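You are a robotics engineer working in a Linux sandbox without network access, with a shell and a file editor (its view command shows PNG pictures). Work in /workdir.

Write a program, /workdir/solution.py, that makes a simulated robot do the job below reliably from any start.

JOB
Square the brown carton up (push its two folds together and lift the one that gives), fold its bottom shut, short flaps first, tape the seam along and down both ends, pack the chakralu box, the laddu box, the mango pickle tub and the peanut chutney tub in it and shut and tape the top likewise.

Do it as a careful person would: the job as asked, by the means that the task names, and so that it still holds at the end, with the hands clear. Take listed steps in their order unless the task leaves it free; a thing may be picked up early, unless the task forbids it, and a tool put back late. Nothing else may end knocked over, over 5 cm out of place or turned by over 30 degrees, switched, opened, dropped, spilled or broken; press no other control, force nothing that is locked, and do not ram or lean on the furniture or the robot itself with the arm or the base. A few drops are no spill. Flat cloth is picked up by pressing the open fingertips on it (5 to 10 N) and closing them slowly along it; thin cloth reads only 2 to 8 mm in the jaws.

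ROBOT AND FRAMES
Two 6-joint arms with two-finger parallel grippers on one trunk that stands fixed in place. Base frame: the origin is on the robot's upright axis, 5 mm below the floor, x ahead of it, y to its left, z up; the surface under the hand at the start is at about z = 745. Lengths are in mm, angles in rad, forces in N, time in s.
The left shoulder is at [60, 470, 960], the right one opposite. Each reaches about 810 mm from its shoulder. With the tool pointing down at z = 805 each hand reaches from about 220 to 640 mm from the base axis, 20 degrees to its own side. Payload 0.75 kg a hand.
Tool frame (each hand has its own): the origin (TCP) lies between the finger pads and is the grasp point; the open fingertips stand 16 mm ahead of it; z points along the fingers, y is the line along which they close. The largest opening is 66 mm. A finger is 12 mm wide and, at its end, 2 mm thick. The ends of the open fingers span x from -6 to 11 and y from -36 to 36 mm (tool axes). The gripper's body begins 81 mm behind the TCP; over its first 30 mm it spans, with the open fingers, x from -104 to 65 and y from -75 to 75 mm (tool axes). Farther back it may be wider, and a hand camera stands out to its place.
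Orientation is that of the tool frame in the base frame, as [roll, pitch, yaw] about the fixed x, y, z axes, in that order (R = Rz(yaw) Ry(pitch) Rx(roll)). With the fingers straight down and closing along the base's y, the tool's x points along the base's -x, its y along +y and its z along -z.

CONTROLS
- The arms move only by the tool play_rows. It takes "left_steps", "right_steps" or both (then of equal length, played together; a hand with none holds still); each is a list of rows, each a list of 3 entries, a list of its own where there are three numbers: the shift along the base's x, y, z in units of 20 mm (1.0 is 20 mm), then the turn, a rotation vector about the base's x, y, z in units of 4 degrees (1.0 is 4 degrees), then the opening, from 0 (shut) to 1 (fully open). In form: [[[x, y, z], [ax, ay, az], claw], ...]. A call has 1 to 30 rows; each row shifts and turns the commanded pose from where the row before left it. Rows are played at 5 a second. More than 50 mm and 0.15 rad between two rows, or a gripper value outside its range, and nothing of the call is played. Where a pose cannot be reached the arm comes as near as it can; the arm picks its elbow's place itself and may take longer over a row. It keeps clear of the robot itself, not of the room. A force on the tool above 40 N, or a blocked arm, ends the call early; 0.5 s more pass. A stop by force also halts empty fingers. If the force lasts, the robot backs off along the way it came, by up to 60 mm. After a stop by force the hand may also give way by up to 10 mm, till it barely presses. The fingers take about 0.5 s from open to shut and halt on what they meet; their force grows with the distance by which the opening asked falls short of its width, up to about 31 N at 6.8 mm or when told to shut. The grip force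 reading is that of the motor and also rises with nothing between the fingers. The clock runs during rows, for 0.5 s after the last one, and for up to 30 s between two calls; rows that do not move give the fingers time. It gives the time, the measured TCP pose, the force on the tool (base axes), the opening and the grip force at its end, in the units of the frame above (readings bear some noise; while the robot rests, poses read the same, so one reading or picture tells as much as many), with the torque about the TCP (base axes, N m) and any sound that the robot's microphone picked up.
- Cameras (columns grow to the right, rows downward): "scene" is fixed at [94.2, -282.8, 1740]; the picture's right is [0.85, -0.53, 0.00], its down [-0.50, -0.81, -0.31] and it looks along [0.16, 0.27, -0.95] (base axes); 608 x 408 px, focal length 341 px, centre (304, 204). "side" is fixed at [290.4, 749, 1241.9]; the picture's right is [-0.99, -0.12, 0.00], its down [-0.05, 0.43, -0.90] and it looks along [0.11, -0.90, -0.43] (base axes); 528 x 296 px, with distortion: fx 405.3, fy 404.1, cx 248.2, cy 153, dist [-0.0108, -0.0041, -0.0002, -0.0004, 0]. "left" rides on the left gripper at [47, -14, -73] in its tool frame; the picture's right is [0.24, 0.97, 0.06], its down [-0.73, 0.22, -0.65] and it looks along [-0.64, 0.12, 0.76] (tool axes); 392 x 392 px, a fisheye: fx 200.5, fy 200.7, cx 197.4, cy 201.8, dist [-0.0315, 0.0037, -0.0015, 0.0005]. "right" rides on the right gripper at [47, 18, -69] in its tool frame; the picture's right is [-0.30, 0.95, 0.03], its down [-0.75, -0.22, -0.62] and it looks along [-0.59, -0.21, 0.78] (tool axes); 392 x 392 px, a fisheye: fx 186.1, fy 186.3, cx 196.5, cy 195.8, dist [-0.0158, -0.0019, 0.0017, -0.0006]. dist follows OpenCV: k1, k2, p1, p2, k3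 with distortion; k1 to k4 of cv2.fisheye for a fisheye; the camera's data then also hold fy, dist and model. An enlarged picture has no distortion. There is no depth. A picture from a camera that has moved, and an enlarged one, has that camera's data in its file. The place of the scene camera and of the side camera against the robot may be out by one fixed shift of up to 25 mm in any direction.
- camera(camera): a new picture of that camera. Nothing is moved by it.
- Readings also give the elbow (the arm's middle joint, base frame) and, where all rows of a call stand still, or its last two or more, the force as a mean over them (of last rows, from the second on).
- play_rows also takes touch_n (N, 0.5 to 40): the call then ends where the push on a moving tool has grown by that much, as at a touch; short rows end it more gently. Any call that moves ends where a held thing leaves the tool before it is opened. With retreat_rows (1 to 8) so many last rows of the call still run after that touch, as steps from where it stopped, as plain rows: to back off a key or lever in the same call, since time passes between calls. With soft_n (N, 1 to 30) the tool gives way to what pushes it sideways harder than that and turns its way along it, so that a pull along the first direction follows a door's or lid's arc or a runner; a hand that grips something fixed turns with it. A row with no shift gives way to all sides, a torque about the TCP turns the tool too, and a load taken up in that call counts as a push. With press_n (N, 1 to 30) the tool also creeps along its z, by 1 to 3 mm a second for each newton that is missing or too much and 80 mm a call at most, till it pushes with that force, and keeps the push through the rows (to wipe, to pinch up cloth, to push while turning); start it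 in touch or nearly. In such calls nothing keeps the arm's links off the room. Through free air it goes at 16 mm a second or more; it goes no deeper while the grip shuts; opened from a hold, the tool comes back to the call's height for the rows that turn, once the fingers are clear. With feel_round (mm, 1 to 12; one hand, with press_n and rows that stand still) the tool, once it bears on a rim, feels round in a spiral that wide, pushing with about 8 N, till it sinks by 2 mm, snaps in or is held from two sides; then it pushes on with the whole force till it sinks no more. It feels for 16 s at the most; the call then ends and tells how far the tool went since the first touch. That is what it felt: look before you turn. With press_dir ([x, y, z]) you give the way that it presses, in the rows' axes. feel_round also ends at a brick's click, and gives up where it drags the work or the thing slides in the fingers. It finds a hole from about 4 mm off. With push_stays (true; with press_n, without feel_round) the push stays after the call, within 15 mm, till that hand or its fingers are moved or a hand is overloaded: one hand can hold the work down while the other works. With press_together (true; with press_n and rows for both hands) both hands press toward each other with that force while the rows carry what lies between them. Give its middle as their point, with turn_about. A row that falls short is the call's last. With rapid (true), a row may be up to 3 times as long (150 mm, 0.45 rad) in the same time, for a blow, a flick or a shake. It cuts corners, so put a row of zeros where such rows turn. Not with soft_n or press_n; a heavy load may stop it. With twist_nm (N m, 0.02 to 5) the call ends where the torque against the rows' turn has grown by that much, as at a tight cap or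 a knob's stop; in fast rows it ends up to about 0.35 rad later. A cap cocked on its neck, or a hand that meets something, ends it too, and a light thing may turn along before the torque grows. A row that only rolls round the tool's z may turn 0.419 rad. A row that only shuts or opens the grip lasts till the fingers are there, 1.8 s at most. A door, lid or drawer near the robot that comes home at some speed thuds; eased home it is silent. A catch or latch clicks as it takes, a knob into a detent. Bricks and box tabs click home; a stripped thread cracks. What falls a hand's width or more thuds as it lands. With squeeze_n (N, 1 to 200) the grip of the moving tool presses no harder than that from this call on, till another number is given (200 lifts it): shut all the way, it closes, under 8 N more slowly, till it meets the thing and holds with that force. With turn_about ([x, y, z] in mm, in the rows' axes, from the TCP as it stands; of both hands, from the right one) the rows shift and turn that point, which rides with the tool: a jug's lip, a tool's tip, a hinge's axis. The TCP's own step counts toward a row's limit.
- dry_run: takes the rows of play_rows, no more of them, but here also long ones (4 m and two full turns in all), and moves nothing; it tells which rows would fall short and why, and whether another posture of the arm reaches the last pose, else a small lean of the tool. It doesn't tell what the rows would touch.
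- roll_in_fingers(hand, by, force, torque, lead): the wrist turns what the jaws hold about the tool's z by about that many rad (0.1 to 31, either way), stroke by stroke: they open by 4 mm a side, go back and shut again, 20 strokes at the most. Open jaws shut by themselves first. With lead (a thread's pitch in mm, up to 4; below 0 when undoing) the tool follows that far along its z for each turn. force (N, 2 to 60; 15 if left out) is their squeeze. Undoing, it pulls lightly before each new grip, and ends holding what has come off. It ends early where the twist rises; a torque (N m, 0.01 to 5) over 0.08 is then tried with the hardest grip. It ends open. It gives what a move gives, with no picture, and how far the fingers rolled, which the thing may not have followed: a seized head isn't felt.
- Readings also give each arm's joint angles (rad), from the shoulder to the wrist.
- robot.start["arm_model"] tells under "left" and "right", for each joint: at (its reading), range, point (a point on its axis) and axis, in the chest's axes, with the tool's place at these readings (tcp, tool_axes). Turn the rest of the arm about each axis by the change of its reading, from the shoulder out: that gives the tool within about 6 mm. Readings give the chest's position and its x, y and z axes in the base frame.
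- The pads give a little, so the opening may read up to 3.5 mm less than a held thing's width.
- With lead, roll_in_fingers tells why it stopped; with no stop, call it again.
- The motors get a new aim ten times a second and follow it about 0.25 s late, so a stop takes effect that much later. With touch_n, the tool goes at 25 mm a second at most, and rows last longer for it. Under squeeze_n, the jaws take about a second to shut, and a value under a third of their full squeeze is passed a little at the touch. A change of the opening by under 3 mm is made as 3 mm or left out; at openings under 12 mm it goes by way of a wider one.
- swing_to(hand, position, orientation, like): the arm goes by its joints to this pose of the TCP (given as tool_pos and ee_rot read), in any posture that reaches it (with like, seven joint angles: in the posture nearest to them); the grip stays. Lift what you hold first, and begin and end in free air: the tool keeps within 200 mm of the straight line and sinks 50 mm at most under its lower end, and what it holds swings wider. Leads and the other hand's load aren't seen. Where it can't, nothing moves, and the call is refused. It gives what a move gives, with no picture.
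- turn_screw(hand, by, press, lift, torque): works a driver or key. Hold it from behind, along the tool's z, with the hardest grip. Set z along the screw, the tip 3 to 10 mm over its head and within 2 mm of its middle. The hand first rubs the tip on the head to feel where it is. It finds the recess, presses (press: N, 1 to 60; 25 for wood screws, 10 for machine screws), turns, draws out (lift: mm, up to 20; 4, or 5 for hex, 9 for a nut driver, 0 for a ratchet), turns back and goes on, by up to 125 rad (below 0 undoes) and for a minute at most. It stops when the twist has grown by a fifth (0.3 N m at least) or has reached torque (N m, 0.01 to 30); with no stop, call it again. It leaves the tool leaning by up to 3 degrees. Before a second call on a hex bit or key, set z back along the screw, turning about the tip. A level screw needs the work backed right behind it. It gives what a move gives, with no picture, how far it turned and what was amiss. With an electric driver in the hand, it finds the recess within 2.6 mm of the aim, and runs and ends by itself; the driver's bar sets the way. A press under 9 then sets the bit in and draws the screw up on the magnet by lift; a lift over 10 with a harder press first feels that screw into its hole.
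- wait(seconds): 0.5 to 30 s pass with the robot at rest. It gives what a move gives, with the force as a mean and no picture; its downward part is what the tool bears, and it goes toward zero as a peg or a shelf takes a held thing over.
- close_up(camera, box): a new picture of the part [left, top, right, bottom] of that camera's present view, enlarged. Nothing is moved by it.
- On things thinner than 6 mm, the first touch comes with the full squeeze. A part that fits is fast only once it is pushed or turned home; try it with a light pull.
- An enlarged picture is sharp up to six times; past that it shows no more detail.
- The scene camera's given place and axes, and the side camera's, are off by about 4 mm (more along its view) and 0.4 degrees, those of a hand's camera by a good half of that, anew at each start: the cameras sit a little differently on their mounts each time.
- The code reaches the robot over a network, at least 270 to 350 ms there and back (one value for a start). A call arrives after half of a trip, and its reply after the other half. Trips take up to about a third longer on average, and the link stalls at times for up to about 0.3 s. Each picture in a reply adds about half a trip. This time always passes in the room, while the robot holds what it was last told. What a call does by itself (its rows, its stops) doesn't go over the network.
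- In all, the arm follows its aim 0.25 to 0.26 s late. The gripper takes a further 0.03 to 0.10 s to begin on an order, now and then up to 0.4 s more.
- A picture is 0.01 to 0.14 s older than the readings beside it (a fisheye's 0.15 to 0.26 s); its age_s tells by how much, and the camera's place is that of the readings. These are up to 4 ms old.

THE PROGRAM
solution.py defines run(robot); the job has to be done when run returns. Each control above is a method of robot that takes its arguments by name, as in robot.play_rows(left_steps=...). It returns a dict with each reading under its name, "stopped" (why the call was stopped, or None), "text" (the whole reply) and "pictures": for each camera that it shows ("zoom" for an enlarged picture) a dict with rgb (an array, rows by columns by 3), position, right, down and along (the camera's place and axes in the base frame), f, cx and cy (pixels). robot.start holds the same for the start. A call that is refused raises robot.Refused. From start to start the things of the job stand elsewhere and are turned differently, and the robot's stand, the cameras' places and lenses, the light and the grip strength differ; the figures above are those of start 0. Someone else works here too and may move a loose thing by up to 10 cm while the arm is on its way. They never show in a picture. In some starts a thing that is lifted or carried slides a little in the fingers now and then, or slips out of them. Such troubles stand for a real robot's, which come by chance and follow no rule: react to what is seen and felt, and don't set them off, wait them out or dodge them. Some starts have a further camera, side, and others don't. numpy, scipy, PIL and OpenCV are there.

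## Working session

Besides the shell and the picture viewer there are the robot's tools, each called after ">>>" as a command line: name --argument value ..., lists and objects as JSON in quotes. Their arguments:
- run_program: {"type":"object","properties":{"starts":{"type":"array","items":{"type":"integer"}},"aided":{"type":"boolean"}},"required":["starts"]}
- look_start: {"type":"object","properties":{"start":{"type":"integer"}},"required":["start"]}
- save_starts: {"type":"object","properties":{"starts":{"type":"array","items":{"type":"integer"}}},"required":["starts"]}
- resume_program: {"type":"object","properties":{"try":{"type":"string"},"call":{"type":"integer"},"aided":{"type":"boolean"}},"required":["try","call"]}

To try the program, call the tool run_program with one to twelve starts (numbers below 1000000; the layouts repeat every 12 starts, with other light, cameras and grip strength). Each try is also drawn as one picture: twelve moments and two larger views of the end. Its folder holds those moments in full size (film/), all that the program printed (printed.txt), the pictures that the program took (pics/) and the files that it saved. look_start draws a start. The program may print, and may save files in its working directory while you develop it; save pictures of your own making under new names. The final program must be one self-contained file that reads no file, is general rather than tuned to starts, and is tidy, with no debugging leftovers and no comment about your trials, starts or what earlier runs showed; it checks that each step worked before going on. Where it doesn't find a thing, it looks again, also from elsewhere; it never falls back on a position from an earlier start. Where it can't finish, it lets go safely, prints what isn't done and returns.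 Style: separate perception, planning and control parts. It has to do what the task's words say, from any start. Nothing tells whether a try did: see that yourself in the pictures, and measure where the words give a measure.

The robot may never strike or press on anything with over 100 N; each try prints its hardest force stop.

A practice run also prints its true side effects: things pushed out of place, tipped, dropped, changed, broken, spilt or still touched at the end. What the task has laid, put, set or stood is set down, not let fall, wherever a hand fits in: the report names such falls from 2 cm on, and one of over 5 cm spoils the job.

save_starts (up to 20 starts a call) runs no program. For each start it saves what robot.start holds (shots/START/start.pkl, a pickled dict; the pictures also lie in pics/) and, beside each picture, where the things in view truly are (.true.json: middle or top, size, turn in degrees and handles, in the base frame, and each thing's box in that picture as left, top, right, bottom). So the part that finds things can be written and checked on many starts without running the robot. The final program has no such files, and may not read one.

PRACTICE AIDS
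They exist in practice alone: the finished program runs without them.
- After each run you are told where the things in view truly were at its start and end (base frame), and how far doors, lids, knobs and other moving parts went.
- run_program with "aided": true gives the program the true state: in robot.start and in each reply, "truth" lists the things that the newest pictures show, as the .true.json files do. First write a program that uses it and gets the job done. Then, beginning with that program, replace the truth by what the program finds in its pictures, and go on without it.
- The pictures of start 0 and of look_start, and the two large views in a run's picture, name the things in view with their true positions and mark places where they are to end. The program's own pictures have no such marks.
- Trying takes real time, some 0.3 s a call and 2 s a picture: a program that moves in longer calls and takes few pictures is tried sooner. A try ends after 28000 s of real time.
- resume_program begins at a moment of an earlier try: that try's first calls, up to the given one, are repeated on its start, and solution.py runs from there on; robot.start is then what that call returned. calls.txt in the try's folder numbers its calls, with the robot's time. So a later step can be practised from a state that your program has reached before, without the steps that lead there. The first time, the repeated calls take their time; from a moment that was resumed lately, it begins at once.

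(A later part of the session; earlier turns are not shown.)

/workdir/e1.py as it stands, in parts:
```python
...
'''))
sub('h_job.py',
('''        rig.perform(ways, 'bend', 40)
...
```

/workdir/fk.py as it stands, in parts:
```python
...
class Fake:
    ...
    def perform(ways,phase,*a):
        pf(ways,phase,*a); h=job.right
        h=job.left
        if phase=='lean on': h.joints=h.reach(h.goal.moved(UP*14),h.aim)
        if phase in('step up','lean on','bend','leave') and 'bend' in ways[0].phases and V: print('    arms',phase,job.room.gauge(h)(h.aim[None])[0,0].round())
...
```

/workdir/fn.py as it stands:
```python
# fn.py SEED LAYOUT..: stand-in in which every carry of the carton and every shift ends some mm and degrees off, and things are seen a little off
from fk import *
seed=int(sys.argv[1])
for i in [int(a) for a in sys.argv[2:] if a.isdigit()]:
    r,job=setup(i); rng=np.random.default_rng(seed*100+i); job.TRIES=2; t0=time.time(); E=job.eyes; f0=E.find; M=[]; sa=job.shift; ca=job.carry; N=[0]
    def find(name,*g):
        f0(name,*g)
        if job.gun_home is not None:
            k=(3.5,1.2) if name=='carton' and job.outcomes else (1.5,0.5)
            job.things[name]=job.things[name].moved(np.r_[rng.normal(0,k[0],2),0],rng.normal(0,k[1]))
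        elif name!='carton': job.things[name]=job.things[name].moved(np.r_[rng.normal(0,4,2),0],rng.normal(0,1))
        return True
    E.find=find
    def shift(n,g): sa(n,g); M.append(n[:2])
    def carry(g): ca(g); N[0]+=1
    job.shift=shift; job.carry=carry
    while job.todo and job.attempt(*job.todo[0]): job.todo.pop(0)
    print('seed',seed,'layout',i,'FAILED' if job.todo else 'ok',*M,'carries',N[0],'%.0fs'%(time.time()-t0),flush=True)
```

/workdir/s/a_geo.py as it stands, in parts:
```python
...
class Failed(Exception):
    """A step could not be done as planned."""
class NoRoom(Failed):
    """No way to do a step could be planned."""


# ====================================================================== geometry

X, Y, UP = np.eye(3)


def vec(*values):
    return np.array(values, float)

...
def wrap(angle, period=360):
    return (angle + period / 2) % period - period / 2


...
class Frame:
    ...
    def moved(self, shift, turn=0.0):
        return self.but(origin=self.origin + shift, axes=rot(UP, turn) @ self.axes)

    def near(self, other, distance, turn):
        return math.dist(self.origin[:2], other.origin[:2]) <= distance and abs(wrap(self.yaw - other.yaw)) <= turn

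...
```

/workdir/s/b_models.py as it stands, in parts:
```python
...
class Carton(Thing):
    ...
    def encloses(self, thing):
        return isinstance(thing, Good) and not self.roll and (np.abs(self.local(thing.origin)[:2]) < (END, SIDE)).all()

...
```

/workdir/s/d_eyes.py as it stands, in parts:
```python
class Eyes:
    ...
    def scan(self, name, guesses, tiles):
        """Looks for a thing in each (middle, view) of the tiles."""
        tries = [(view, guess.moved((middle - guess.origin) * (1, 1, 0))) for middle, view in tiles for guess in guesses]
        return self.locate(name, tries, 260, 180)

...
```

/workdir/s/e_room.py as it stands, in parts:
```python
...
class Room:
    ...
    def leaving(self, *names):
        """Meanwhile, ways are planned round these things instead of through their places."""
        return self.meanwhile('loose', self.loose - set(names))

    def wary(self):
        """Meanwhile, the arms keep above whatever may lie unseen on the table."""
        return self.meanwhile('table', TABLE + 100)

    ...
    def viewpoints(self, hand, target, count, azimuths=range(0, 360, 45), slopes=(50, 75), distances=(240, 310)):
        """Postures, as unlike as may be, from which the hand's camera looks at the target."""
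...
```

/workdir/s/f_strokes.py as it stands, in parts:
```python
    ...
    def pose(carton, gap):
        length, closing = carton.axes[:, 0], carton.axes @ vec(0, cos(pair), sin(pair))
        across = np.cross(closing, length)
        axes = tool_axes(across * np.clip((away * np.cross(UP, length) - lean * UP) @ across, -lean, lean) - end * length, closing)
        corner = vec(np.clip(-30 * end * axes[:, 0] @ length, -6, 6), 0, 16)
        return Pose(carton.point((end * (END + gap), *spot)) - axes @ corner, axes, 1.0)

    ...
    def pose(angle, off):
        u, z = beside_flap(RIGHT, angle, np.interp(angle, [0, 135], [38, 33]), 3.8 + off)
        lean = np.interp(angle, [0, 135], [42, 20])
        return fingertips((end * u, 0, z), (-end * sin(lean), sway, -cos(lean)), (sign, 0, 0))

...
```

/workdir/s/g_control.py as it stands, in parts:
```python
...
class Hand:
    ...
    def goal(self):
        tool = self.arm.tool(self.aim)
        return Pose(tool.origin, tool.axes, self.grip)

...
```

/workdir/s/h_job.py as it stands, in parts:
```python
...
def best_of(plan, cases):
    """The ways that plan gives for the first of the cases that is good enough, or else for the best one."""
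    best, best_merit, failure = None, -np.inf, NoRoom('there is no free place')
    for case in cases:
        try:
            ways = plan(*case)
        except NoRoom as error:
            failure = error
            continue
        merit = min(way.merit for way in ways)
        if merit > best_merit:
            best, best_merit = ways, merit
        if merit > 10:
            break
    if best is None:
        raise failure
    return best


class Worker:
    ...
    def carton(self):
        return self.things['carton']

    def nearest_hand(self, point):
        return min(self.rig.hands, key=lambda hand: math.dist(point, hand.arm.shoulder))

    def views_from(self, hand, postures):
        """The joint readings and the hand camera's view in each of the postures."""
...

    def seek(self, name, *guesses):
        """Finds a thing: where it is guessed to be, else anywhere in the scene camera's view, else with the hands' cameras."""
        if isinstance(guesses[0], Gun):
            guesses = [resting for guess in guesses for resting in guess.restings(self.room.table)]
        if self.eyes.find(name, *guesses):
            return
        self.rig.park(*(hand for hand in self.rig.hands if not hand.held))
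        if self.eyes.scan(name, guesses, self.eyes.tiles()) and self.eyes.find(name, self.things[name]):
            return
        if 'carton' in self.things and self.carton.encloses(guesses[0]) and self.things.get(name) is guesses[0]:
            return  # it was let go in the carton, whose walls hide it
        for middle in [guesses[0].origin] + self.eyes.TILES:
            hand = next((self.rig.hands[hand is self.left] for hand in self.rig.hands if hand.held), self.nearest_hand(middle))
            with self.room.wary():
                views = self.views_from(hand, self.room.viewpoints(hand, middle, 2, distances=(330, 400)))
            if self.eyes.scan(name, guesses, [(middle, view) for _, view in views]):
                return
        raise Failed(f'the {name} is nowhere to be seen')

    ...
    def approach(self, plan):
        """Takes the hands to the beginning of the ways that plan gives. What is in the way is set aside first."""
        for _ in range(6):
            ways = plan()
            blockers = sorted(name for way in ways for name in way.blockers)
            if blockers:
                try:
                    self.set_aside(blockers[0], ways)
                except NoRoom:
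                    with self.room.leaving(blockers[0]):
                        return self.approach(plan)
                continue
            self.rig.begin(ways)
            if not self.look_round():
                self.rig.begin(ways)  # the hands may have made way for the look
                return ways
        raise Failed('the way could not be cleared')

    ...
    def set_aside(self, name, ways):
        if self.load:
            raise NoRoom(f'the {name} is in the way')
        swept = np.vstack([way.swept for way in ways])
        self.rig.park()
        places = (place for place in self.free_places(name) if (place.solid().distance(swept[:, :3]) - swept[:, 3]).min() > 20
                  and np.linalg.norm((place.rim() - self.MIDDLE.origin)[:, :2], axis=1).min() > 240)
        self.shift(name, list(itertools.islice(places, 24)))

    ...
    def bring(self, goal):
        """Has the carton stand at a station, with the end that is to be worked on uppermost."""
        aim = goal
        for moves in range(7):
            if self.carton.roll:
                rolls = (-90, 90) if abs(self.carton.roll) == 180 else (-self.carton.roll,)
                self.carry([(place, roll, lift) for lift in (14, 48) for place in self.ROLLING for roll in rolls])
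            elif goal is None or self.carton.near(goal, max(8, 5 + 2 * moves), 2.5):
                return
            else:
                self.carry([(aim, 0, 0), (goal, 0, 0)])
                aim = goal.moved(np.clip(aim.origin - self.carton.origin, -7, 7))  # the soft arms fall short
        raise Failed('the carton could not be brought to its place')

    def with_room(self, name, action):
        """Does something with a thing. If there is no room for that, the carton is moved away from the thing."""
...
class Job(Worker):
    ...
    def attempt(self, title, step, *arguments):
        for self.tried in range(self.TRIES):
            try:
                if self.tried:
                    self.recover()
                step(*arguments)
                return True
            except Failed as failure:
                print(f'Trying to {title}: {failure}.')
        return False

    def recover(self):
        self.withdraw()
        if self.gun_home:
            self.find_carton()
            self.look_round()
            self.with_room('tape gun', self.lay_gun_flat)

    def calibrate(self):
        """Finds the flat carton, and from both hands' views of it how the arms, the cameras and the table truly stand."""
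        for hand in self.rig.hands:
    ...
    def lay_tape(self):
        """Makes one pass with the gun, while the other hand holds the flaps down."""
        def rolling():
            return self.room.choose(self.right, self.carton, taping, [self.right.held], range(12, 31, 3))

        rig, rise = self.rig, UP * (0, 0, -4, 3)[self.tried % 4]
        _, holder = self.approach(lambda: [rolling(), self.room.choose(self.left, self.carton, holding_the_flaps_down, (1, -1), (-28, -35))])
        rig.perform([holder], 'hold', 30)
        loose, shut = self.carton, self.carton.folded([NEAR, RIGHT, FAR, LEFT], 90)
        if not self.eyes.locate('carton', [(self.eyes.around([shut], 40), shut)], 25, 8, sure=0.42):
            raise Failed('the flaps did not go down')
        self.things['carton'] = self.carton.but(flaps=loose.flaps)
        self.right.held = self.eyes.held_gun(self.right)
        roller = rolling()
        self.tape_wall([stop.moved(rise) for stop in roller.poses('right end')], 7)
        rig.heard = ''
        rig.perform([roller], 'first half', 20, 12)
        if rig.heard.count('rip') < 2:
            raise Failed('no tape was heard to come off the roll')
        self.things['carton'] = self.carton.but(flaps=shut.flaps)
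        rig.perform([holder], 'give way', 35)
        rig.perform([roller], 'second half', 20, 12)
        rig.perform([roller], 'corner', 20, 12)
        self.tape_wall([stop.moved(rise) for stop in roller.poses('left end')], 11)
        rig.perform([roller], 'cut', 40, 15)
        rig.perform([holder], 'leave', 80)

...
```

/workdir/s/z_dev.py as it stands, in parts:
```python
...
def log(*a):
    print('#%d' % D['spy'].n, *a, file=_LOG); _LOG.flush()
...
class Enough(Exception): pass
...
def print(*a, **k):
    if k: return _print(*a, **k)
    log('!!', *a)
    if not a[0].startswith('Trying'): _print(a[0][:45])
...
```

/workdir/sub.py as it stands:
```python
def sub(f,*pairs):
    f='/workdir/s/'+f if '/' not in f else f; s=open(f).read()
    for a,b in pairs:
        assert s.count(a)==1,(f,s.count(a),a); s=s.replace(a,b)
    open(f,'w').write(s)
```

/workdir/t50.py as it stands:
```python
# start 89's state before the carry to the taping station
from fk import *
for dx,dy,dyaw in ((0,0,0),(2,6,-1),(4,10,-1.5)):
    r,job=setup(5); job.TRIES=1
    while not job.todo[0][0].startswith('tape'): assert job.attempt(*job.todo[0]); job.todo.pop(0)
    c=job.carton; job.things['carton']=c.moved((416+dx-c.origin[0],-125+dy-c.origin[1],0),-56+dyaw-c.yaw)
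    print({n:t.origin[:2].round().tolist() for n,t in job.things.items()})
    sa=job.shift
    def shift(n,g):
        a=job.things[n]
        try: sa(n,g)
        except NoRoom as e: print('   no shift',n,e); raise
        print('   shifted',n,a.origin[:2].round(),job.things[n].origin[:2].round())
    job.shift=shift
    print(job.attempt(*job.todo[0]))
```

View /tmp/a.png

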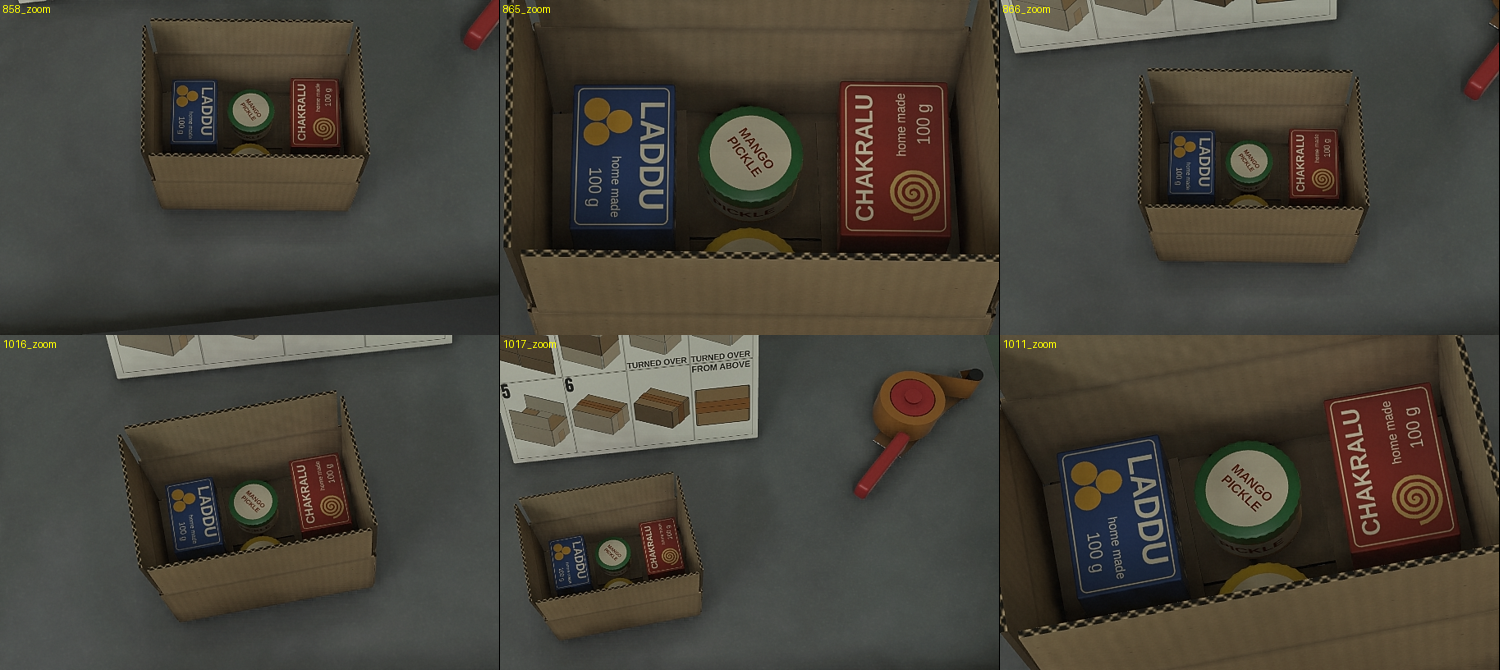

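```bash
cd /workdir && cat s/g_control.py; grep -n "def near" -A5 s/a_geo.py; sed -n 1,156p s/z_dev.py | grep -n "attempt\|recover\|rip\|heard"; grep -h "half" runs/103_start7[2-4]/log.txt | cut -c1-200 | head -12
```

```text
# ======================================================================= control

class Hand:
    """One arm with its gripper: what is read of it, what it aims at, and the pose that the robot was last told."""
    FRICTION = np.radians([0.17, 0.48, 0.42, 0.16, 0.29, 0.18])
    FRICTION_PER_NM = np.radians([0.0, 0.093, 0.0, 0.1, 0.0, 0.0])
    SAG_PER_NM = np.radians([0.0, 0.175, 0.125, 0.52, 0.25, 0.9])
    GIVE_PER_NM = np.radians([0.45, 0.55, 0.42, 1.7, 0.9, 3.0])

    def __init__(self, name, side, start):
        self.name, self.side, self.nominal = name, side, Arm(side)
        self.read(start)
        camera = View(start['pictures'][name])
        self.calibration = Calibration(side, self.reading.inner(Frame(camera.origin, camera.axes)))
        self.aim, self.grip, self.held, self.weight = self.joints, min(1.0, self.width / OPENING), None, 0.0
        self.told, self.slack, self.bias = self.reading, np.zeros(6), np.zeros(6)

    def read(self, reply):
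        self.reading = Frame(reply[self.name + '_tool_pos'], Rotation.from_euler('xyz', reply[self.name + '_ee_rot']).as_matrix())
        self.width, self.force = reply[self.name + '_gripper_width'], vec(*reply[self.name + '_ft_force'])
        coarse = np.delete(reply[self.name + '_joint angles'], 2)
        fine = self.nominal.posture(self.reading, coarse)
        self.joints = fine if fine is not None and np.abs(fine - coarse).max() < 0.01 else coarse

    @property
    def arm(self):
        return self.calibration.arm

    @property
    def tool(self):
        return self.arm.tool(self.joints)

    @property
    def goal(self):
        tool = self.arm.tool(self.aim)
        return Pose(tool.origin, tool.axes, self.grip)

    @property
    def has_lost_hold(self):
        return not self.held.fills(self.width)

    def balls(self, postures=None):
        postures = self.joints if postures is None else postures
        return self.arm.balls(postures, self.width, self.held.balls()) if self.held else self.arm.balls(postures, self.grip * OPENING)

    def solve(self, pose, near):
        q = self.arm.posture(pose, near)
        return None if q is None or self.arm.margin(q) < 0.03 else q

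    def reach(self, pose, near):
        q = self.solve(pose, near)
        if q is None:
            raise Failed(f'a pose is out of reach of the {self.name} hand')
        return q

    def braced(self, pose, near):
        """The pose to aim at, so that the soft arm stands at the given one while its push acts."""
        q = pose.push and self.solve(pose, near)
        if q is None:
            return pose
        tool = self.arm.tool(q - self.GIVE_PER_NM * self.arm.torques(q, pose.point(pose.push[0]), pose.axes @ pose.push[1]))
        return Pose(tool.origin, tool.axes, pose.grip)

    def command(self, q):
        """Aims at a posture. What the robot is to be told makes up for the joints' sag and friction."""
        self.slack = np.clip(self.slack + (q - self.aim) / math.radians(0.12), -1, 1)
        self.aim, own = q, self.arm.own_torques(q)
        load = self.arm.torques(q, self.goal.point(self.held.point(self.held.MASS)), -UP * self.weight) if self.held else 0.0
        friction = self.FRICTION + self.FRICTION_PER_NM * np.abs(own + load)
        self.told = self.nominal.tool(q + friction * self.slack - self.SAG_PER_NM * own - self.GIVE_PER_NM * load - self.bias)


class Rig:
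    """Moves the two arms."""
    PARKED = np.radians([-30, -50, 140, 0, 80, 0])
    ROWS, BENT = 30, 0.05

    def __init__(self, robot):
        self.robot, self.heard = robot, ''
        self.hands = [Hand('left', 1, robot.start), Hand('right', -1, robot.start)]
        self.room = Room(self.hands)

    def call(self, control, moving, **arguments):
        """Makes one call and takes its readings. Fails if the moving hands were stopped."""
        try:
            reply = getattr(self.robot, control)(**arguments)
        except self.robot.Refused as refusal:
            reply = dict(self.robot.wait(seconds=0.5), stopped=str(refusal))
        self.heard += reply.get('heard') or ''
        for hand in self.hands:
            hand.read(reply)
        if reply['stopped'] or 'out of reach' in reply['text'] or any(np.abs(hand.joints - hand.aim).max() > 0.6 for hand in moving):
            for hand in moving:
                hand.told, hand.aim = hand.reading, hand.joints
            raise Failed(reply['stopped'] or 'an arm did not get where it was sent')

    def wait(self, seconds=0.5):
        self.call('wait', [], seconds=seconds)

    def play(self, paths, **options):
        """Plays a list of (posture, grip) for each hand, five a second."""
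        count, rows = max(map(len, paths.values())), {hand: [] for hand in paths}
        size = math.ceil(count / math.ceil(count / (self.ROWS - 4)))
        for k in range(count):
            before = {hand: hand.told for hand in paths}
            for hand, path in paths.items():
                q, hand.grip = path[min(k, len(path) - 1)]
                hand.command(q)
            parts = max(before[hand].strides(hand.told, 48, 8.3) for hand in paths)
            for hand in paths:
                shift, turn = hand.told.origin - before[hand].origin, np.degrees(rotvec(hand.told.axes @ before[hand].axes.T))
                rows[hand] += [[(shift / 20 / parts).tolist(), (turn / 4 / parts).tolist(), float(hand.grip)]] * parts
            if len(rows[hand]) >= size or k == count - 1:
                self.call('play_rows', paths, **{hand.name + '_steps': rows[hand] for hand in paths}, **options)
                rows = {hand: [] for hand in paths}

    def trace(self, poses, speed, turn=30):
        """Takes each hand straight through its list of poses, all in step, at up to so many mm and degrees a second."""
        paths, last = {hand: [(hand.aim, hand.grip)] for hand in poses}, {hand: hand.goal for hand in poses}
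        for k in range(max(map(len, poses.values()))):
            ends = {hand: hand.braced(own[min(k, len(own) - 1)], paths[hand][-1][0]) for hand, own in poses.items()}
            strides = max(last[hand].strides(end, speed / 5, turn / 5) for hand, end in ends.items())
            for hand, path in paths.items():
                for pose in last[hand].towards(ends[hand], strides):
                    path.append((hand.reach(pose, path[-1][0]), pose.grip))
            last = ends
        self.play({hand: path[1:] for hand, path in paths.items()})

    def perform(self, ways, phase, speed, turn=30):
        self.trace({way.hand: way.poses(phase) for way in ways if phase in way.phases}, speed, turn)

    def arrive(self, ways, phase, speed, within):
        """Performs a phase in free air, and again with a corrected aim till the tools end within so many mm of their poses."""
        starts = {way: way.hand.goal for way in ways}
        self.perform(ways, phase, speed)
        for _ in range(2):
            ways = [way for way in ways if math.dist(way.hand.tool.origin, way.hand.goal.origin) > within]
            for way in ways:
                way.hand.bias = way.hand.bias + np.clip(way.hand.joints - way.hand.aim, -0.03, 0.03)
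            if ways:
                self.trace({way.hand: [starts[way]] * 2 + way.poses(phase) for way in ways}, speed)

    def feel(self, steps):
        """Moves each hand on by its step, again and again, till something holds it back."""
        def lag_and_push(hand):
            return np.array([hand.goal.origin - hand.tool.origin, -hand.force]) @ unit(steps[hand])

        free = {hand: lag_and_push(hand) for hand in steps}
        for _ in range(15):
            for hand in free:  # aimed directly, since over such short steps the joints' friction does not change sides
                hand.aim = hand.reach(hand.goal.moved(steps[hand]), hand.aim)
            self.play({hand: [(hand.aim, hand.grip)] for hand in free})
            free = {hand: free[hand] for hand in free if (lag_and_push(hand) < free[hand] + (4.5, 11)).all()}
            if not free:
                break

    def jaws(self, hand, grip, **options):
        self.play({hand: [(hand.aim, grip)] * 3}, **options)

    def swing(self, hand, q):
        """Goes by the joints, as is needed to pass a straight wrist. It also sets the robot's own commanded pose anew."""
        hand.command(q)
        position, orientation = hand.told.origin.tolist(), Rotation.from_matrix(hand.told.axes).as_euler('xyz').tolist()
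        self.call('swing_to', [hand], hand=hand.name, position=position, orientation=orientation, like=np.insert(q, 2, 0).tolist())

    def travel(self, hand, goal, grip=None):
        """Takes one arm to a posture by a free way. Its jaws are set while it is parked."""
        if grip not in (None, hand.grip):
            self.park(hand)
            hand.grip = grip
        if np.abs(hand.aim - goal).max() < 1e-6:
            return
        hand.bias, corners, path = np.zeros(6), np.array([hand.aim] + self.room.route(hand, goal)), []
        for leg in [corners] if hand.held else map(np.array, zip(corners, corners[1:])):
            marks = np.r_[0, np.degrees(np.abs(np.diff(leg, axis=0)) * vec(1.8, 1.8, 1.4, 1, 1, 1)).max(1).cumsum()]
            strides = math.ceil(marks[-1] / (4 if hand.held else 6))
            shares = np.cumsum([0.3, 0.65] + [1] * strides + [0.65, 0.3] if hand.held else [1] * strides + [0.5])
            path += list(np.transpose([np.interp(shares / shares[-1] * marks[-1], marks, joint) for joint in leg.T]))
        rows = []
        for q in path:
            if q[4] * (rows[-1][0] if rows else hand.aim)[4] < 0:
                before, after = (np.r_[q[:4], math.copysign(self.BENT, side * q[4]), q[5]] for side in (-1, 1))
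                self.play({hand: rows + [(before, hand.grip)]})
                self.swing(hand, after)
                rows = []
            rows.append((np.r_[q[:4], math.copysign(max(abs(q[4]), self.BENT), q[4]), q[5]], hand.grip))
        self.play({hand: rows})

    def begin(self, ways):
        for way in ways:
            self.travel(way.hand, way.path[0], way.poses('ready')[0].grip)

    def park(self, *hands):
        """Takes the arms out of the scene camera's view."""
        for hand in hands or sorted(self.hands, key=lambda hand: -hand.tool.origin[2]):
            self.travel(hand, self.PARKED)

    def back_off(self, hand):
        self.play({hand: [(q, hand.grip) for q in self.room.escape(hand)]})
        self.swing(hand, hand.aim)
95:    def near(self, other, distance, turn):
96-        return math.dist(self.origin[:2], other.origin[:2]) <= distance and abs(wrap(self.yaw - other.yaw)) <= turn
97-
98-    def towards(self, other, strides):
99-        """The frames after each of so many strides on the straight way to the other one, with that one's attributes."""
100-        shift, turn = (other.origin - self.origin) / strides, rotvec(other.axes @ self.axes.T) / strides
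116:        log('      press', *out, 'rips', rig.heard.count('rip'))
133:@hook(Job, 'attempt')
143:@hook(Job, 'recover')
#331  at ['right end', 'first half', 'second half'] r  0.33 l  0.20
#347      first half r [-0.5 -1.2 -0.4] F11 w22 roller [43.8 -3.4 63.6] | c [ 411. -177.  872.] -51 0 tip 0 sk 90 [90, 90, 90, 90]
#351      second half r [ 1.2  1.2 -0.1] F10 w22 roller [-99.5  -1.1  63.4] | c [ 411. -177.  872.] -51 0 tip 0 sk 90 [90, 90, 90, 90]
#700  at ['right end', 'first half', 'second half'] r  0.34 l  0.14
#713      first half r [ 0.6 -1.4 -0.4] F8 w22 roller [44.2 -4.2 63.8] | c [ 407. -180.  797.] -52 0 tip 0 sk 90 [90, 90, 90, 90]
#717      second half r [ 1.   0.4 -0.3] F9 w22 roller [-98.6  -2.9  63.4] | c [ 407. -180.  797.] -52 0 tip 0 sk 90 [90, 90, 90, 90]
#359  at ['right end', 'first half', 'second half'] r  0.31 l  0.23
#375      first half r [ 0.9 -2.8  2.1] F12 w22 roller [49.7 -2.3 62.9] | c [ 412. -179.  863.] -52 0 tip 0 sk 90 [90, 90, 90, 90]
#379      second half r [1.6 0.8 1.5] F9 w22 roller [-96.6  -1.9  63.1] | c [ 412. -179.  863.] -52 0 tip -0 sk 90 [90, 90, 90, 90]
#727  at ['right end', 'first half', 'second half'] r  0.32 l  0.13
#743      first half r [-0.7 -1.4  0.1] F10 w22 roller [44.8 -6.1 63.7] | c [ 412. -181.  788.] -52 0 tip 0 sk 90 [90, 90, 90, 90]
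#747      second half r [-0.5  1.3  0.1] F10 w22 roller [-99.3  -2.8  63.5] | c [ 412. -181.  788.] -52 0 tip -0 sk 90 [90, 90, 90, 90]
```

```bash
cd /workdir && sed -n 100,156p s/z_dev.py; cat > t51.py <<'P'
import re,glob,pickle,collections
def calls(run):
    out=[]
    with open(run+'/calls.pkl','rb') as f:
        while True:
            try: out.append(pickle.load(f))
            except EOFError: break
    return out
R=collections.Counter()
for run in sorted(glob.glob('runs/097_*')+glob.glob('runs/103_*')+glob.glob('runs/093_*')):
    H={c[0]:(c[3].get('heard') or '') for c in calls(run)}
    L=[(int(m[1]),m[2]) for m in (re.match(r'#(\d+)\s+(.*)',l) for l in open(run+'/log.txt')) if m]
    o=[]
    for (a,_),(b,t) in zip(L,L[1:]):
        if t.startswith(('first half','second half','corner')): o.append(sum(H.get(n,'').count('rip') for n in range(a+1,b+1)))
        if t.startswith('corner'): R[tuple(o)]+=1; o=[]
print(R)
P
python3 t51.py
```

```text
        if t is not None and 'reach' not in ways[0].phases: out += ['| c', t.origin.round(), '%.0f' % t.yaw, t.roll, 'tip %.0f' % math.degrees(math.asin(t.axes[2, 0])), 'sk %.0f' % t.skew, t.flaps[0].round().astype(int).tolist()]
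        log('    ', phase, *out)
@hook(Job, 'tape_wall')
def _(old, job, *a):
    D['wall'] = job
    try: old(job, *a)
    finally: D['wall'] = None
@hook(Rig, 'trace')
def _(old, rig, poses, *a):
    old(rig, poses, *a); job = D.get('wall')
    if job:
        h = job.right; c = job.carton; p = poses[h][-1]; g = h.tool.outer(h.held); pitch = lambda g: math.degrees(math.atan2(-g.axes[2, 0], g.axes[:, 0] @ c.axes[:, 0]))
        out = ['z%.0f F%.1f' % (c.local(p.point(p.push[0]))[2], np.linalg.norm(p.push[1])), 'read', c.local(g.point(Gun.ROLLER)).round(), 'p%.0f w%.1f' % (pitch(g), h.width)]
        if 'red tape gun' in D['spy'].T:
            t = true_gun(g.axes); out += ['true', c.local(t.point(Gun.ROLLER)).round(), 'p%.0f' % pitch(t)]; tc = true_thing('carton', c)
            if tc is not None: out += ['c', c.local(tc.point((0, 0, 30)))[:2].round()]
        log('      press', *out, 'rips', rig.heard.count('rip'))
@hook(Rig, 'feel')
def _(old, rig, steps):
    a = {h: h.tool.origin for h in steps}; old(rig, steps)
    log('     feel', *['%s %s F%.0f' % (h.name[0], h.tool.origin - a[h], np.linalg.norm(D['spy'].last[h.name + '_ft_force'])) for h in steps])
class _P(_pk.Pickler):
    def persistent_id(self, o):
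        if isinstance(o, Spy): return 'robot'
        if isinstance(o, (type, _ty.FunctionType)) and globals().get(o.__name__) is o: return o.__name__
class _U(_pk.Unpickler):
    def persistent_load(self, k): return D['spy'] if k == 'robot' else globals()[k]
class Enough(Exception): pass
_print = print
def print(*a, **k):
    if k: return _print(*a, **k)
    log('!!', *a)
    if not a[0].startswith('Trying'): _print(a[0][:45])
@hook(Job, 'attempt')
def _(old, job, title, *a):
    n = D['spy'].n; log('==', title, 't', D['spy'].last.get('t'), 'wall %.0f cpu %.0f' % (_time.time() - D['t0'], _time.process_time()))
    with open('state_%d.pkl' % n, 'wb') as f: _P(f).dump((job, n, D.get('conv')))
    if STOP and any(s in title for s in STOP.split('|')): raise Enough()
    ok = old(job, title, *a)
    if 'calibrate' in title and ok:
        log('  ', D['fits'][-1], D['x'][4:], 'table %.1f' % job.room.table); t = true_thing('carton', job.carton)
        if t is not None: D['conv'] = job.carton.origin - t.origin, job.carton.yaw - t.yaw; log('  conv', *D['conv'])
    return ok
@hook(Job, 'recover')
def _(old, job):
    if STOP and 'fail' in STOP: raise Enough()
    old(job)
def run(robot):
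    D['spy'] = spy = Spy(robot); D['t0'] = _time.time()
    if STATE:
        job, spy.n, conv = _U(_io.BytesIO(_b64.b64decode(STATE))).load()
        if conv is not None: D['conv'] = conv
    else: job = Job(spy)
    try: job.do()
    except Enough: pass
    except Exception: log(_tb.format_exc()); raise
    log('== end t', spy.last.get('t'), 'wall %.0f' % (_time.time() - D['t0']))
Counter({(0, 0, 0): 42, (0, 0, 0, 0): 1})
```

```bash
cd /workdir && sed -i "s/(c\[3\].get('heard') or '')/(c[3].get('heard') or ' '.join(re.findall(r'heard.*',c[3].get('text',''))))/" t51.py && python3 t51.py; sed -n 1,30p s/z_dev.py | cut -c1-220
```

```text
Counter({(0, 0, 0): 42, (0, 0, 0, 0): 1})
import pickle as _pk, io as _io, time as _time, traceback as _tb, base64 as _b64, types as _ty
np.set_printoptions(precision=1, suppress=True, linewidth=200)
_LOG = open('log.txt', 'w'); STATE = None; STOP = None; D = {}
def log(*a):
    print('#%d' % D['spy'].n, *a, file=_LOG); _LOG.flush()
PANELS = [f'{s} bottom flap' for s in ('front', 'right', 'back', 'left')] + ['brown carton', 'right wall', 'back wall', 'left wall'] + [f'{s} top flap' for s in ('front', 'right', 'back', 'left')]
class Spy:
    def __init__(self, robot):
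        self._r = robot; self.start = robot.start; self.Refused = robot.Refused; self.n = 0; self.T = {}; self.last = robot.start
        self.f = open('calls.pkl', 'wb'); self.dump('start', {}, robot.start)
    def dump(self, name, kw, r):
        d = {k: v for k, v in r.items() if k != 'pictures'}
        d['pictures'] = {c: {a: b for a, b in p.items() if a != 'rgb'} for c, p in r.get('pictures', {}).items()}
        _pk.dump((self.n, name, kw, d), self.f); self.f.flush()
        if r.get('truth'): self.T = {t['name'].replace('brown carton ', ''): t for t in r['truth']}
        if 't' in r: self.last = r
    def __getattr__(self, name):
        fn = getattr(self._r, name)
        def call(**kw):
            self.n += 1
            try: r = fn(**kw)
            except self.Refused as e: log('REFUSED', name, e); raise
            self.dump(name, kw, r)
            extra = [l for l in r['text'].split('\n') if not l.startswith(('left_', 'right_', 'chest', 't:', 'taken', 'stops so far')) and 'joints allow' not in l and 'of its own' not in l]
            if extra: log(name, ' | '.join(extra))
            return r
        return call
def true_thing(name, like):
    T = D['spy'].T
    if name == 'carton':
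```

```bash
cd /workdir && cat > t51.py <<'P'
import re,glob,collections
R=collections.Counter()
for run in sorted(glob.glob('runs/097_*')+glob.glob('runs/103_*')+glob.glob('runs/093_*')):
    n=0; o=[]
    for l in open(run+'/log.txt'):
        t=l.split(None,1)[-1].strip()
        if t.startswith('play_rows'): n+=t.count('rip'); continue
        if t.startswith('first half'): o=[n]
        elif t.startswith(('second half','corner')): o.append(n)
        if t.startswith('corner'): R[tuple(o)]+=1
        n=0
print(R)
P
python3 t51.py; sed -n 120,197p s/f_strokes.py
```

```text
Counter({(3, 6, 0): 25, (3, 5, 0): 9, (3, 7, 0): 7, (2, 6, 1): 1, (2, 6, 0): 1})
        return fingertips((-45, 55, z), (0.54, -0.6, -0.58), (0.6 * sign, 0.54 * sign, 0))

    return {'ready': [both(120, 0.8)], 'hold': [both(80, 0.8), both(60, 0.6), both(10, 0.5)],
            'give way': [both(85, 0.5), beside(78), beside(12)], 'leave': [beside(85)]}


GUN_GRASP = Pose((-44, -17, -5), tool_axes((0.8, 0, -1), -Y), 0.7)
GUN_TOWS = [Pose((x, -17, 0), tool_axes((*lean, -1), closing), 0.7) for x, *lean in
            ((-75, 0, 0), (-110, 0.2, 0), (-135, 0.5, 0), (-80, -0.5, 0), (-90, 0, 0.3), (-90, 0, -0.3)) for closing in (-Y, Y)]


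def taping(gun, pitch):
    """The roller of the gun, which is told in the tool's frame, goes up the right wall, along the seam and down the left wall.
    The lower the gun's pitch is there, the less force the tape needs."""
    def pose(u, z, pitch, force_u=0.0, force_z=0.0):
        axes, roller = rot(Y, pitch) @ rot(X, 90) @ gun.axes.T, gun.point(Gun.ROLLER)
        return Pose(vec(u, 0, z) - axes @ roller, axes, 0.0).but(push=(roller, vec(force_u, 0, force_z) @ axes))

    wall, top = END + Gun.ROLLER_RADIUS, LONG_HINGE + CARD / 2 + Gun.ROLLER_RADIUS
    return {'ready': [pose(wall + 22, 9, 138)], 'right end': [pose(wall + 3, z, 140) for z in (5, 22, 39)],
            'first half': [pose(wall + 8, 60, 135), pose(118, top + 16, 112), pose(106, top + 12, 84)] + [pose(u, top, 82, 0.7, 5) for u in (102, 102, 102, 75, 45)],
            'second half': [pose(u, top, 80, 0.7, 5) for u in (20, -10, -40, -70, -102, -102, -102)],
            'corner': [pose(-110, top + 3, 78), pose(-wall - 8, top + 3, 55), pose(-wall - 16, 48, 32)],
            'left end': [pose(-wall - 3, z, pitch) for z in (38, 24, 14, 7, 0)],
            'cut': [pose(-wall - 12, 12, 30), pose(-wall - 20, 30, 45), pose(-wall - 20, 130, 70)]}


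def lifting_the_gun(sign, turn, shift):
    """Told in the gun's frame. The gun is rolled upright on the table before it is lifted, so that it does not pivot in the fingers."""
    lift = []
    for roll in range(0, 91, 10):
        axes = rot(UP, turn * roll / 90) @ rot(Y, 20 * sin(roll)) @ rot(X, sign * roll)
        gun = Gun(GUN_GRASP.origin + shift * roll / 90 - axes @ GUN_GRASP.origin, axes)
        lift.append(gun.rested(3 * max(0, roll - 70) - 29).outer(GUN_GRASP).but(grip=0.0))
    return {'ready': [GUN_GRASP.moved(UP * 80)], 'over': [GUN_GRASP.moved(UP * 50)], 'reach': [GUN_GRASP], 'lift': lift}


def laying_the_gun_down(gun, table, goal, spot, roll, turn, lift, lean, sign):
    """Told in the frame of the gun. Held at this spot, it is taken to the goal and rolled over there till it is past its balance."""
    def pose(share, rise, tilt):
        axes = rot(UP, turn * share) @ level @ rot(Y, 15 * tilt) @ rot(X, roll * tilt) @ level.T @ gun.axes
        stage = Gun(gun.point(spot) * (1 - share) + goal.point(spot) * share - axes @ spot, axes)
        return gun.inner(stage.rested(table + rise)).outer(grasp).but(grip=0.0)

    level, up = rot(UP, gun.yaw), gun.axes[2]
    grasp = gun.inner(Pose(gun.point(spot), level @ tool_axes((lean, 0, -1), sign * Y), 1.0 if spot[0] > 0 else 0.8))
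    carry = [pose(share, lift, 0) for share in (0.25, 0.5, 0.75, 1)] + [pose(1, 0, tilt) for tilt in np.linspace(0, 1, 6)]
    return {'ready': [grasp.moved(up * 70)], 'over': [grasp.moved(up * 48)], 'reach': [grasp], 'lift': [pose(0, 0, 0), pose(0, lift, 0)],
            'carry': carry, 'leave': [carry[-1].moved(-70 * carry[-1].axes[:, 2]).but(grip=grasp.grip)]}


def grasp_of(good, turn, lean=26):
    """Told in the good's frame. The tool leans, so that in the carton its camera passes over a long flap."""
    return BASE.moved(0, turn).outer(Pose((0, -4 if good.is_tub else 4, good.size[2] / 2 + 3), rot(X, lean) @ tool_axes(-UP, -X), 1.0))


def grasps_of(thing, leans=(26,)):
    if isinstance(thing, Gun):
        return GUN_TOWS
    return [grasp_of(thing, turn, lean) for lean in leans for turn in (range(0, 360, 30) if thing.is_tub else (90, -90))]


def picking_up(grasp):
    return {'ready': [grasp.moved(UP * 65)], 'over': [grasp.moved(UP * 24)], 'reach': [grasp], 'lift': [grasp.moved(UP * z).but(grip=0.0) for z in (0, 50)]}


def shifting(goal, lift, grasp):
    """Told in the frame of the thing that is shifted to the goal."""
    there = goal.outer(grasp)
    shut = [pose.but(grip=0.0) for pose in (grasp, grasp.moved(UP * lift), there.moved(UP * lift), there)]
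    return {'ready': [grasp.moved(UP * 70)], 'over': [grasp.moved(UP * 36)], 'reach': [grasp], 'lift': shut[:2], 'carry': shut[2:],
            'leave': [there.moved(UP * 60)]}


def slot_for(good, column, row):
    return vec(66 * column, row * min(36, WIDTH / 2 - good.size[0] / 2 - 4), good.size[2] / 2 - SHORT_HINGE)
```

```bash
cd /workdir; grep -l "does not run all\|no tape was heard" runs/*/log.txt | tail; sed -n 531,577p runs/105_start93/calls.txt | awk '{printf "%s:%.0f ", $1,$2} END{print ""}'
```

```text
runs/091_start46/log.txt
runs/091_start47/log.txt
runs/093_start48/log.txt
runs/093_start49/log.txt
runs/093_start50/log.txt
runs/093_start53/log.txt
runs/093_start55/log.txt
runs/097_start64/log.txt
runs/097_start65/log.txt
runs/097_start70/log.txt
531:1378 532:1380 533:1382 534:1384 535:1386 536:1388 537:1390 538:1392 539:1394 540:1396 541:1401 542:1406 543:1412 544:1416 545:1421 546:1424 547:1430 548:1435 549:1439 550:1444 551:1448 552:1453 553:1455 554:1457 555:1459 556:1461 557:1463 558:1465 559:1466 560:1468 561:1473 562:1477 563:1479 564:1480 565:1484 566:1488 567:1494 568:1498 569:1502 570:1506 571:1507 572:1508 573:1511 574:1514 575:1518 576:1518 577:1519 
```

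```bash
cd /workdir && python3 - <<'P'
import sys; sys.path.insert(0,'/workdir')
from sub import sub
sub('a_geo.py',
('''    """No way to do a step could be planned."""
''','''    """No way to do a step could be planned."""


class InTheWay(NoRoom):
    """A loose thing blocks some ways, and cannot be set aside as things stand."""

    def __init__(self, name, ways):
        super().__init__(f'the {name} is in the way')
        self.name, self.ways = name, ways
'''))
sub('h_job.py',
('''    def seek(self, name, *guesses):''','''    def spot(self, name, guesses, middle):
        """Looks for a thing round a point, with the camera of a free hand."""
        hand = next((self.rig.hands[hand is self.left] for hand in self.rig.hands if hand.held), self.nearest_hand(middle))
        with self.room.wary():
            views = self.views_from(hand, self.room.viewpoints(hand, middle, 2, distances=(330, 400)))
        return self.eyes.scan(name, guesses, [(middle, view) for _, view in views])

    def seek(self, name, *guesses):'''),
('''        if 'carton' in self.things and self.carton.encloses(guesses[0]) and self.things.get(name) is guesses[0]:
            return  # it was let go in the carton, whose walls hide it
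        for middle in [guesses[0].origin] + self.eyes.TILES:
            hand = next((self.rig.hands[hand is self.left] for hand in self.rig.hands if hand.held), self.nearest_hand(middle))
            with self.room.wary():
                views = self.views_from(hand, self.room.viewpoints(hand, middle, 2, distances=(330, 400)))
            if self.eyes.scan(name, guesses, [(middle, view) for _, view in views]):
                return
''','''        if 'carton' in self.things and self.carton.encloses(guesses[0]):  # it was let go in the carton, whose walls hide it
            self.things[name] = guesses[0]
            return
        for middle in [guesses[0].origin] + self.eyes.TILES:
            if self.spot(name, guesses, middle):
                glimpsed = self.things[name]
                if self.spot(name, guesses, glimpsed.origin) and self.things[name].near(glimpsed, 30, 180):
                    return
'''),
('''            blockers = sorted(name for way in ways for name in way.blockers)
            if blockers:
                try:
                    self.set_aside(blockers[0], ways)
                except NoRoom:
                    with self.room.leaving(blockers[0]):
                        return self.approach(plan)
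                continue
''','''            blocker = min((name for way in ways for name in way.blockers), default=None)
            if blocker:
                with contextlib.suppress(NoRoom):
                    self.set_aside(blocker, ways)
                    continue
                with contextlib.suppress(NoRoom), self.room.leaving(blocker):
                    return self.approach(plan)
                raise InTheWay(blocker, ways)
'''),
("raise NoRoom(f'the {name} is in the way')","raise InTheWay(name, ways)"),
("max(8, 5 + 2 * moves), 2.5):","max(8, 5 + 2 * moves), max(2.5, moves)):"),
('''                aim = goal.moved(np.clip(aim.origin - self.carton.origin, -7, 7))  # the soft arms fall short
''','''                shift, turn = aim.origin - self.carton.origin, wrap(aim.yaw - self.carton.yaw)  # the soft arms fall short
                aim = goal.moved(np.clip(shift, -7, 7), np.clip(turn, -2, 2))
'''),
('''        for self.tried in range(self.TRIES):
            try:
                if self.tried:
                    self.recover()
                step(*arguments)
                return True
            except Failed as failure:
                print(f'Trying to {title}: {failure}.')
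        return False

    def recover(self):
''','''        failure = None
        for self.tried in range(self.TRIES):
            try:
                if failure:
                    self.recover(failure)
                step(*arguments)
                return True
            except Failed as error:
                print(f'Trying to {title}: {error}.')
                failure = error
        return False

    def recover(self, failure):
'''),
('''            self.with_room('tape gun', self.lay_gun_flat)
''','''            self.with_room('tape gun', self.lay_gun_flat)
        if isinstance(failure, InTheWay):
            self.with_room(failure.name, lambda: self.set_aside(failure.name, failure.ways))
'''),
('''        rig, rise = self.rig, UP * (0, 0, -4, 3)[self.tried % 4]
''','''        def tape_seam(part):
            rig.heard = ''
            rig.perform([roller], part, 20, 12)
            if rig.heard.count('rip') < 2:
                raise Failed('no tape was heard to come off the roll')

        rig, rise = self.rig, UP * (0, 0, -4, 3)[self.tried % 4]
'''),
('''        rig.heard = ''
        rig.perform([roller], 'first half', 20, 12)
        if rig.heard.count('rip') < 2:
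            raise Failed('no tape was heard to come off the roll')
''','''        tape_seam('right part')
'''),
('''        rig.perform([roller], 'second half', 20, 12)
''','''        tape_seam('middle part')
        tape_seam('left part')
'''))
sub('f_strokes.py',
("'first half':","'right part':"),
("""            'second half': [pose(u, top, 80, 0.7, 5) for u in (20, -10, -40, -70, -102, -102, -102)],
""","""            'middle part': [pose(u, top, 80, 0.7, 5) for u in (20, -5, -28)],
            'left part': [pose(u, top, 80, 0.7, 5) for u in (-50, -75, -102, -102, -102)],
"""))
sub('z_dev.py',('''def _(old, job):
    if STOP and 'fail' in STOP: raise Enough()
    old(job)''','''def _(old, job, failure):
    if STOP and 'fail' in STOP: raise Enough()
    old(job, failure)'''))
P
grep -n "recover(" *.py s/*.py | grep -v solution | cut -c1-150; grep -n "half" s/z_dev.py | cut -c1-200; sed -i 's/r,job=setup(5); job.TRIES=1/r,job=setup(5); job.TRIES=3/' t50.py;  timeout 500 python3 t50.py 2>&1 | cut -c1-260 | grep -v leaflet| tail -30
```

```text
s/h_job.py:353:                    self.recover(failure)
s/h_job.py:361:    def recover(self, failure):
   shifted tape gun [ 726. -307.] [ 700. -292.]
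   no shift mango pickle tub the right hand has no room or reach for shifting[({'carton': -5}, 0.35)]
Trying to tape the bottom: the mango pickle tub is in the way.
   no shift mango pickle tub the right hand has no room or reach for shifting[({'carton': -5}, 0.35)]
   shifted mango pickle tub [ 372. -268.] [ 372. -388.]
   shifted peanut chutney tub [ 465. -295.] [ 465. -385.]
True
   shifted tape gun [ 726. -307.] [ 700. -292.]
   no shift mango pickle tub the right hand has no room or reach for shifting[({'carton': 5}, np.float64(0.2))]
Trying to tape the bottom: the mango pickle tub is in the way.
   no shift mango pickle tub the right hand has no room or reach for shifting[({'carton': 5}, np.float64(0.2))]
   shifted mango pickle tub [ 372. -268.] [ 372. -388.]
   shifted peanut chutney tub [ 465. -295.] [ 465. -385.]
True
   shifted tape gun [ 726. -307.] [ 700. -292.]
   shifted mango pickle tub [ 372. -268.] [ 372. -388.]
   shifted peanut chutney tub [ 465. -295.] [ 465. -385.]
True
```

```bash
cd /workdir && cat > bg.sh <<'P'
#!/bin/bash
# bg.sh OUT "script seed" ... : runs each on all layouts, two at a time
out=$1; shift; : > $out
for a in "$@"; do for i in 0 1 2 3 4 5 6 7 8 9 10 11; do echo "$a $i"; done; done | OMP_NUM_THREADS=1 OPENBLAS_NUM_THREADS=1 xargs -P 2 -I{} sh -c 'timeout 900 python3 {} 2>&1 | sed "s/np.float64//g" | cut -c1-220 > /tmp/part_$$; cat /tmp/part_$$' >> $out
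P
chmod +x bg.sh; sed -i 's/job.TRIES=2/job.TRIES=4/' fn.py; sed -i 's/job.TRIES=3/job.TRIES=4/' fm.py; ./bg.sh /tmp/r1.txt "fn.py 1" "fn.py 2" "fn.py 3" "fm.py 2" "fm.py 3" "fm.py 4"; grep -c " ok " /tmp/r1.txt; grep -v " ok " /tmp/r1.txt | uniq -c
```

```text
Still running in the background as job /tmp/bash_jobs.1000/c43fc08bbd1b (pid 25619).
```

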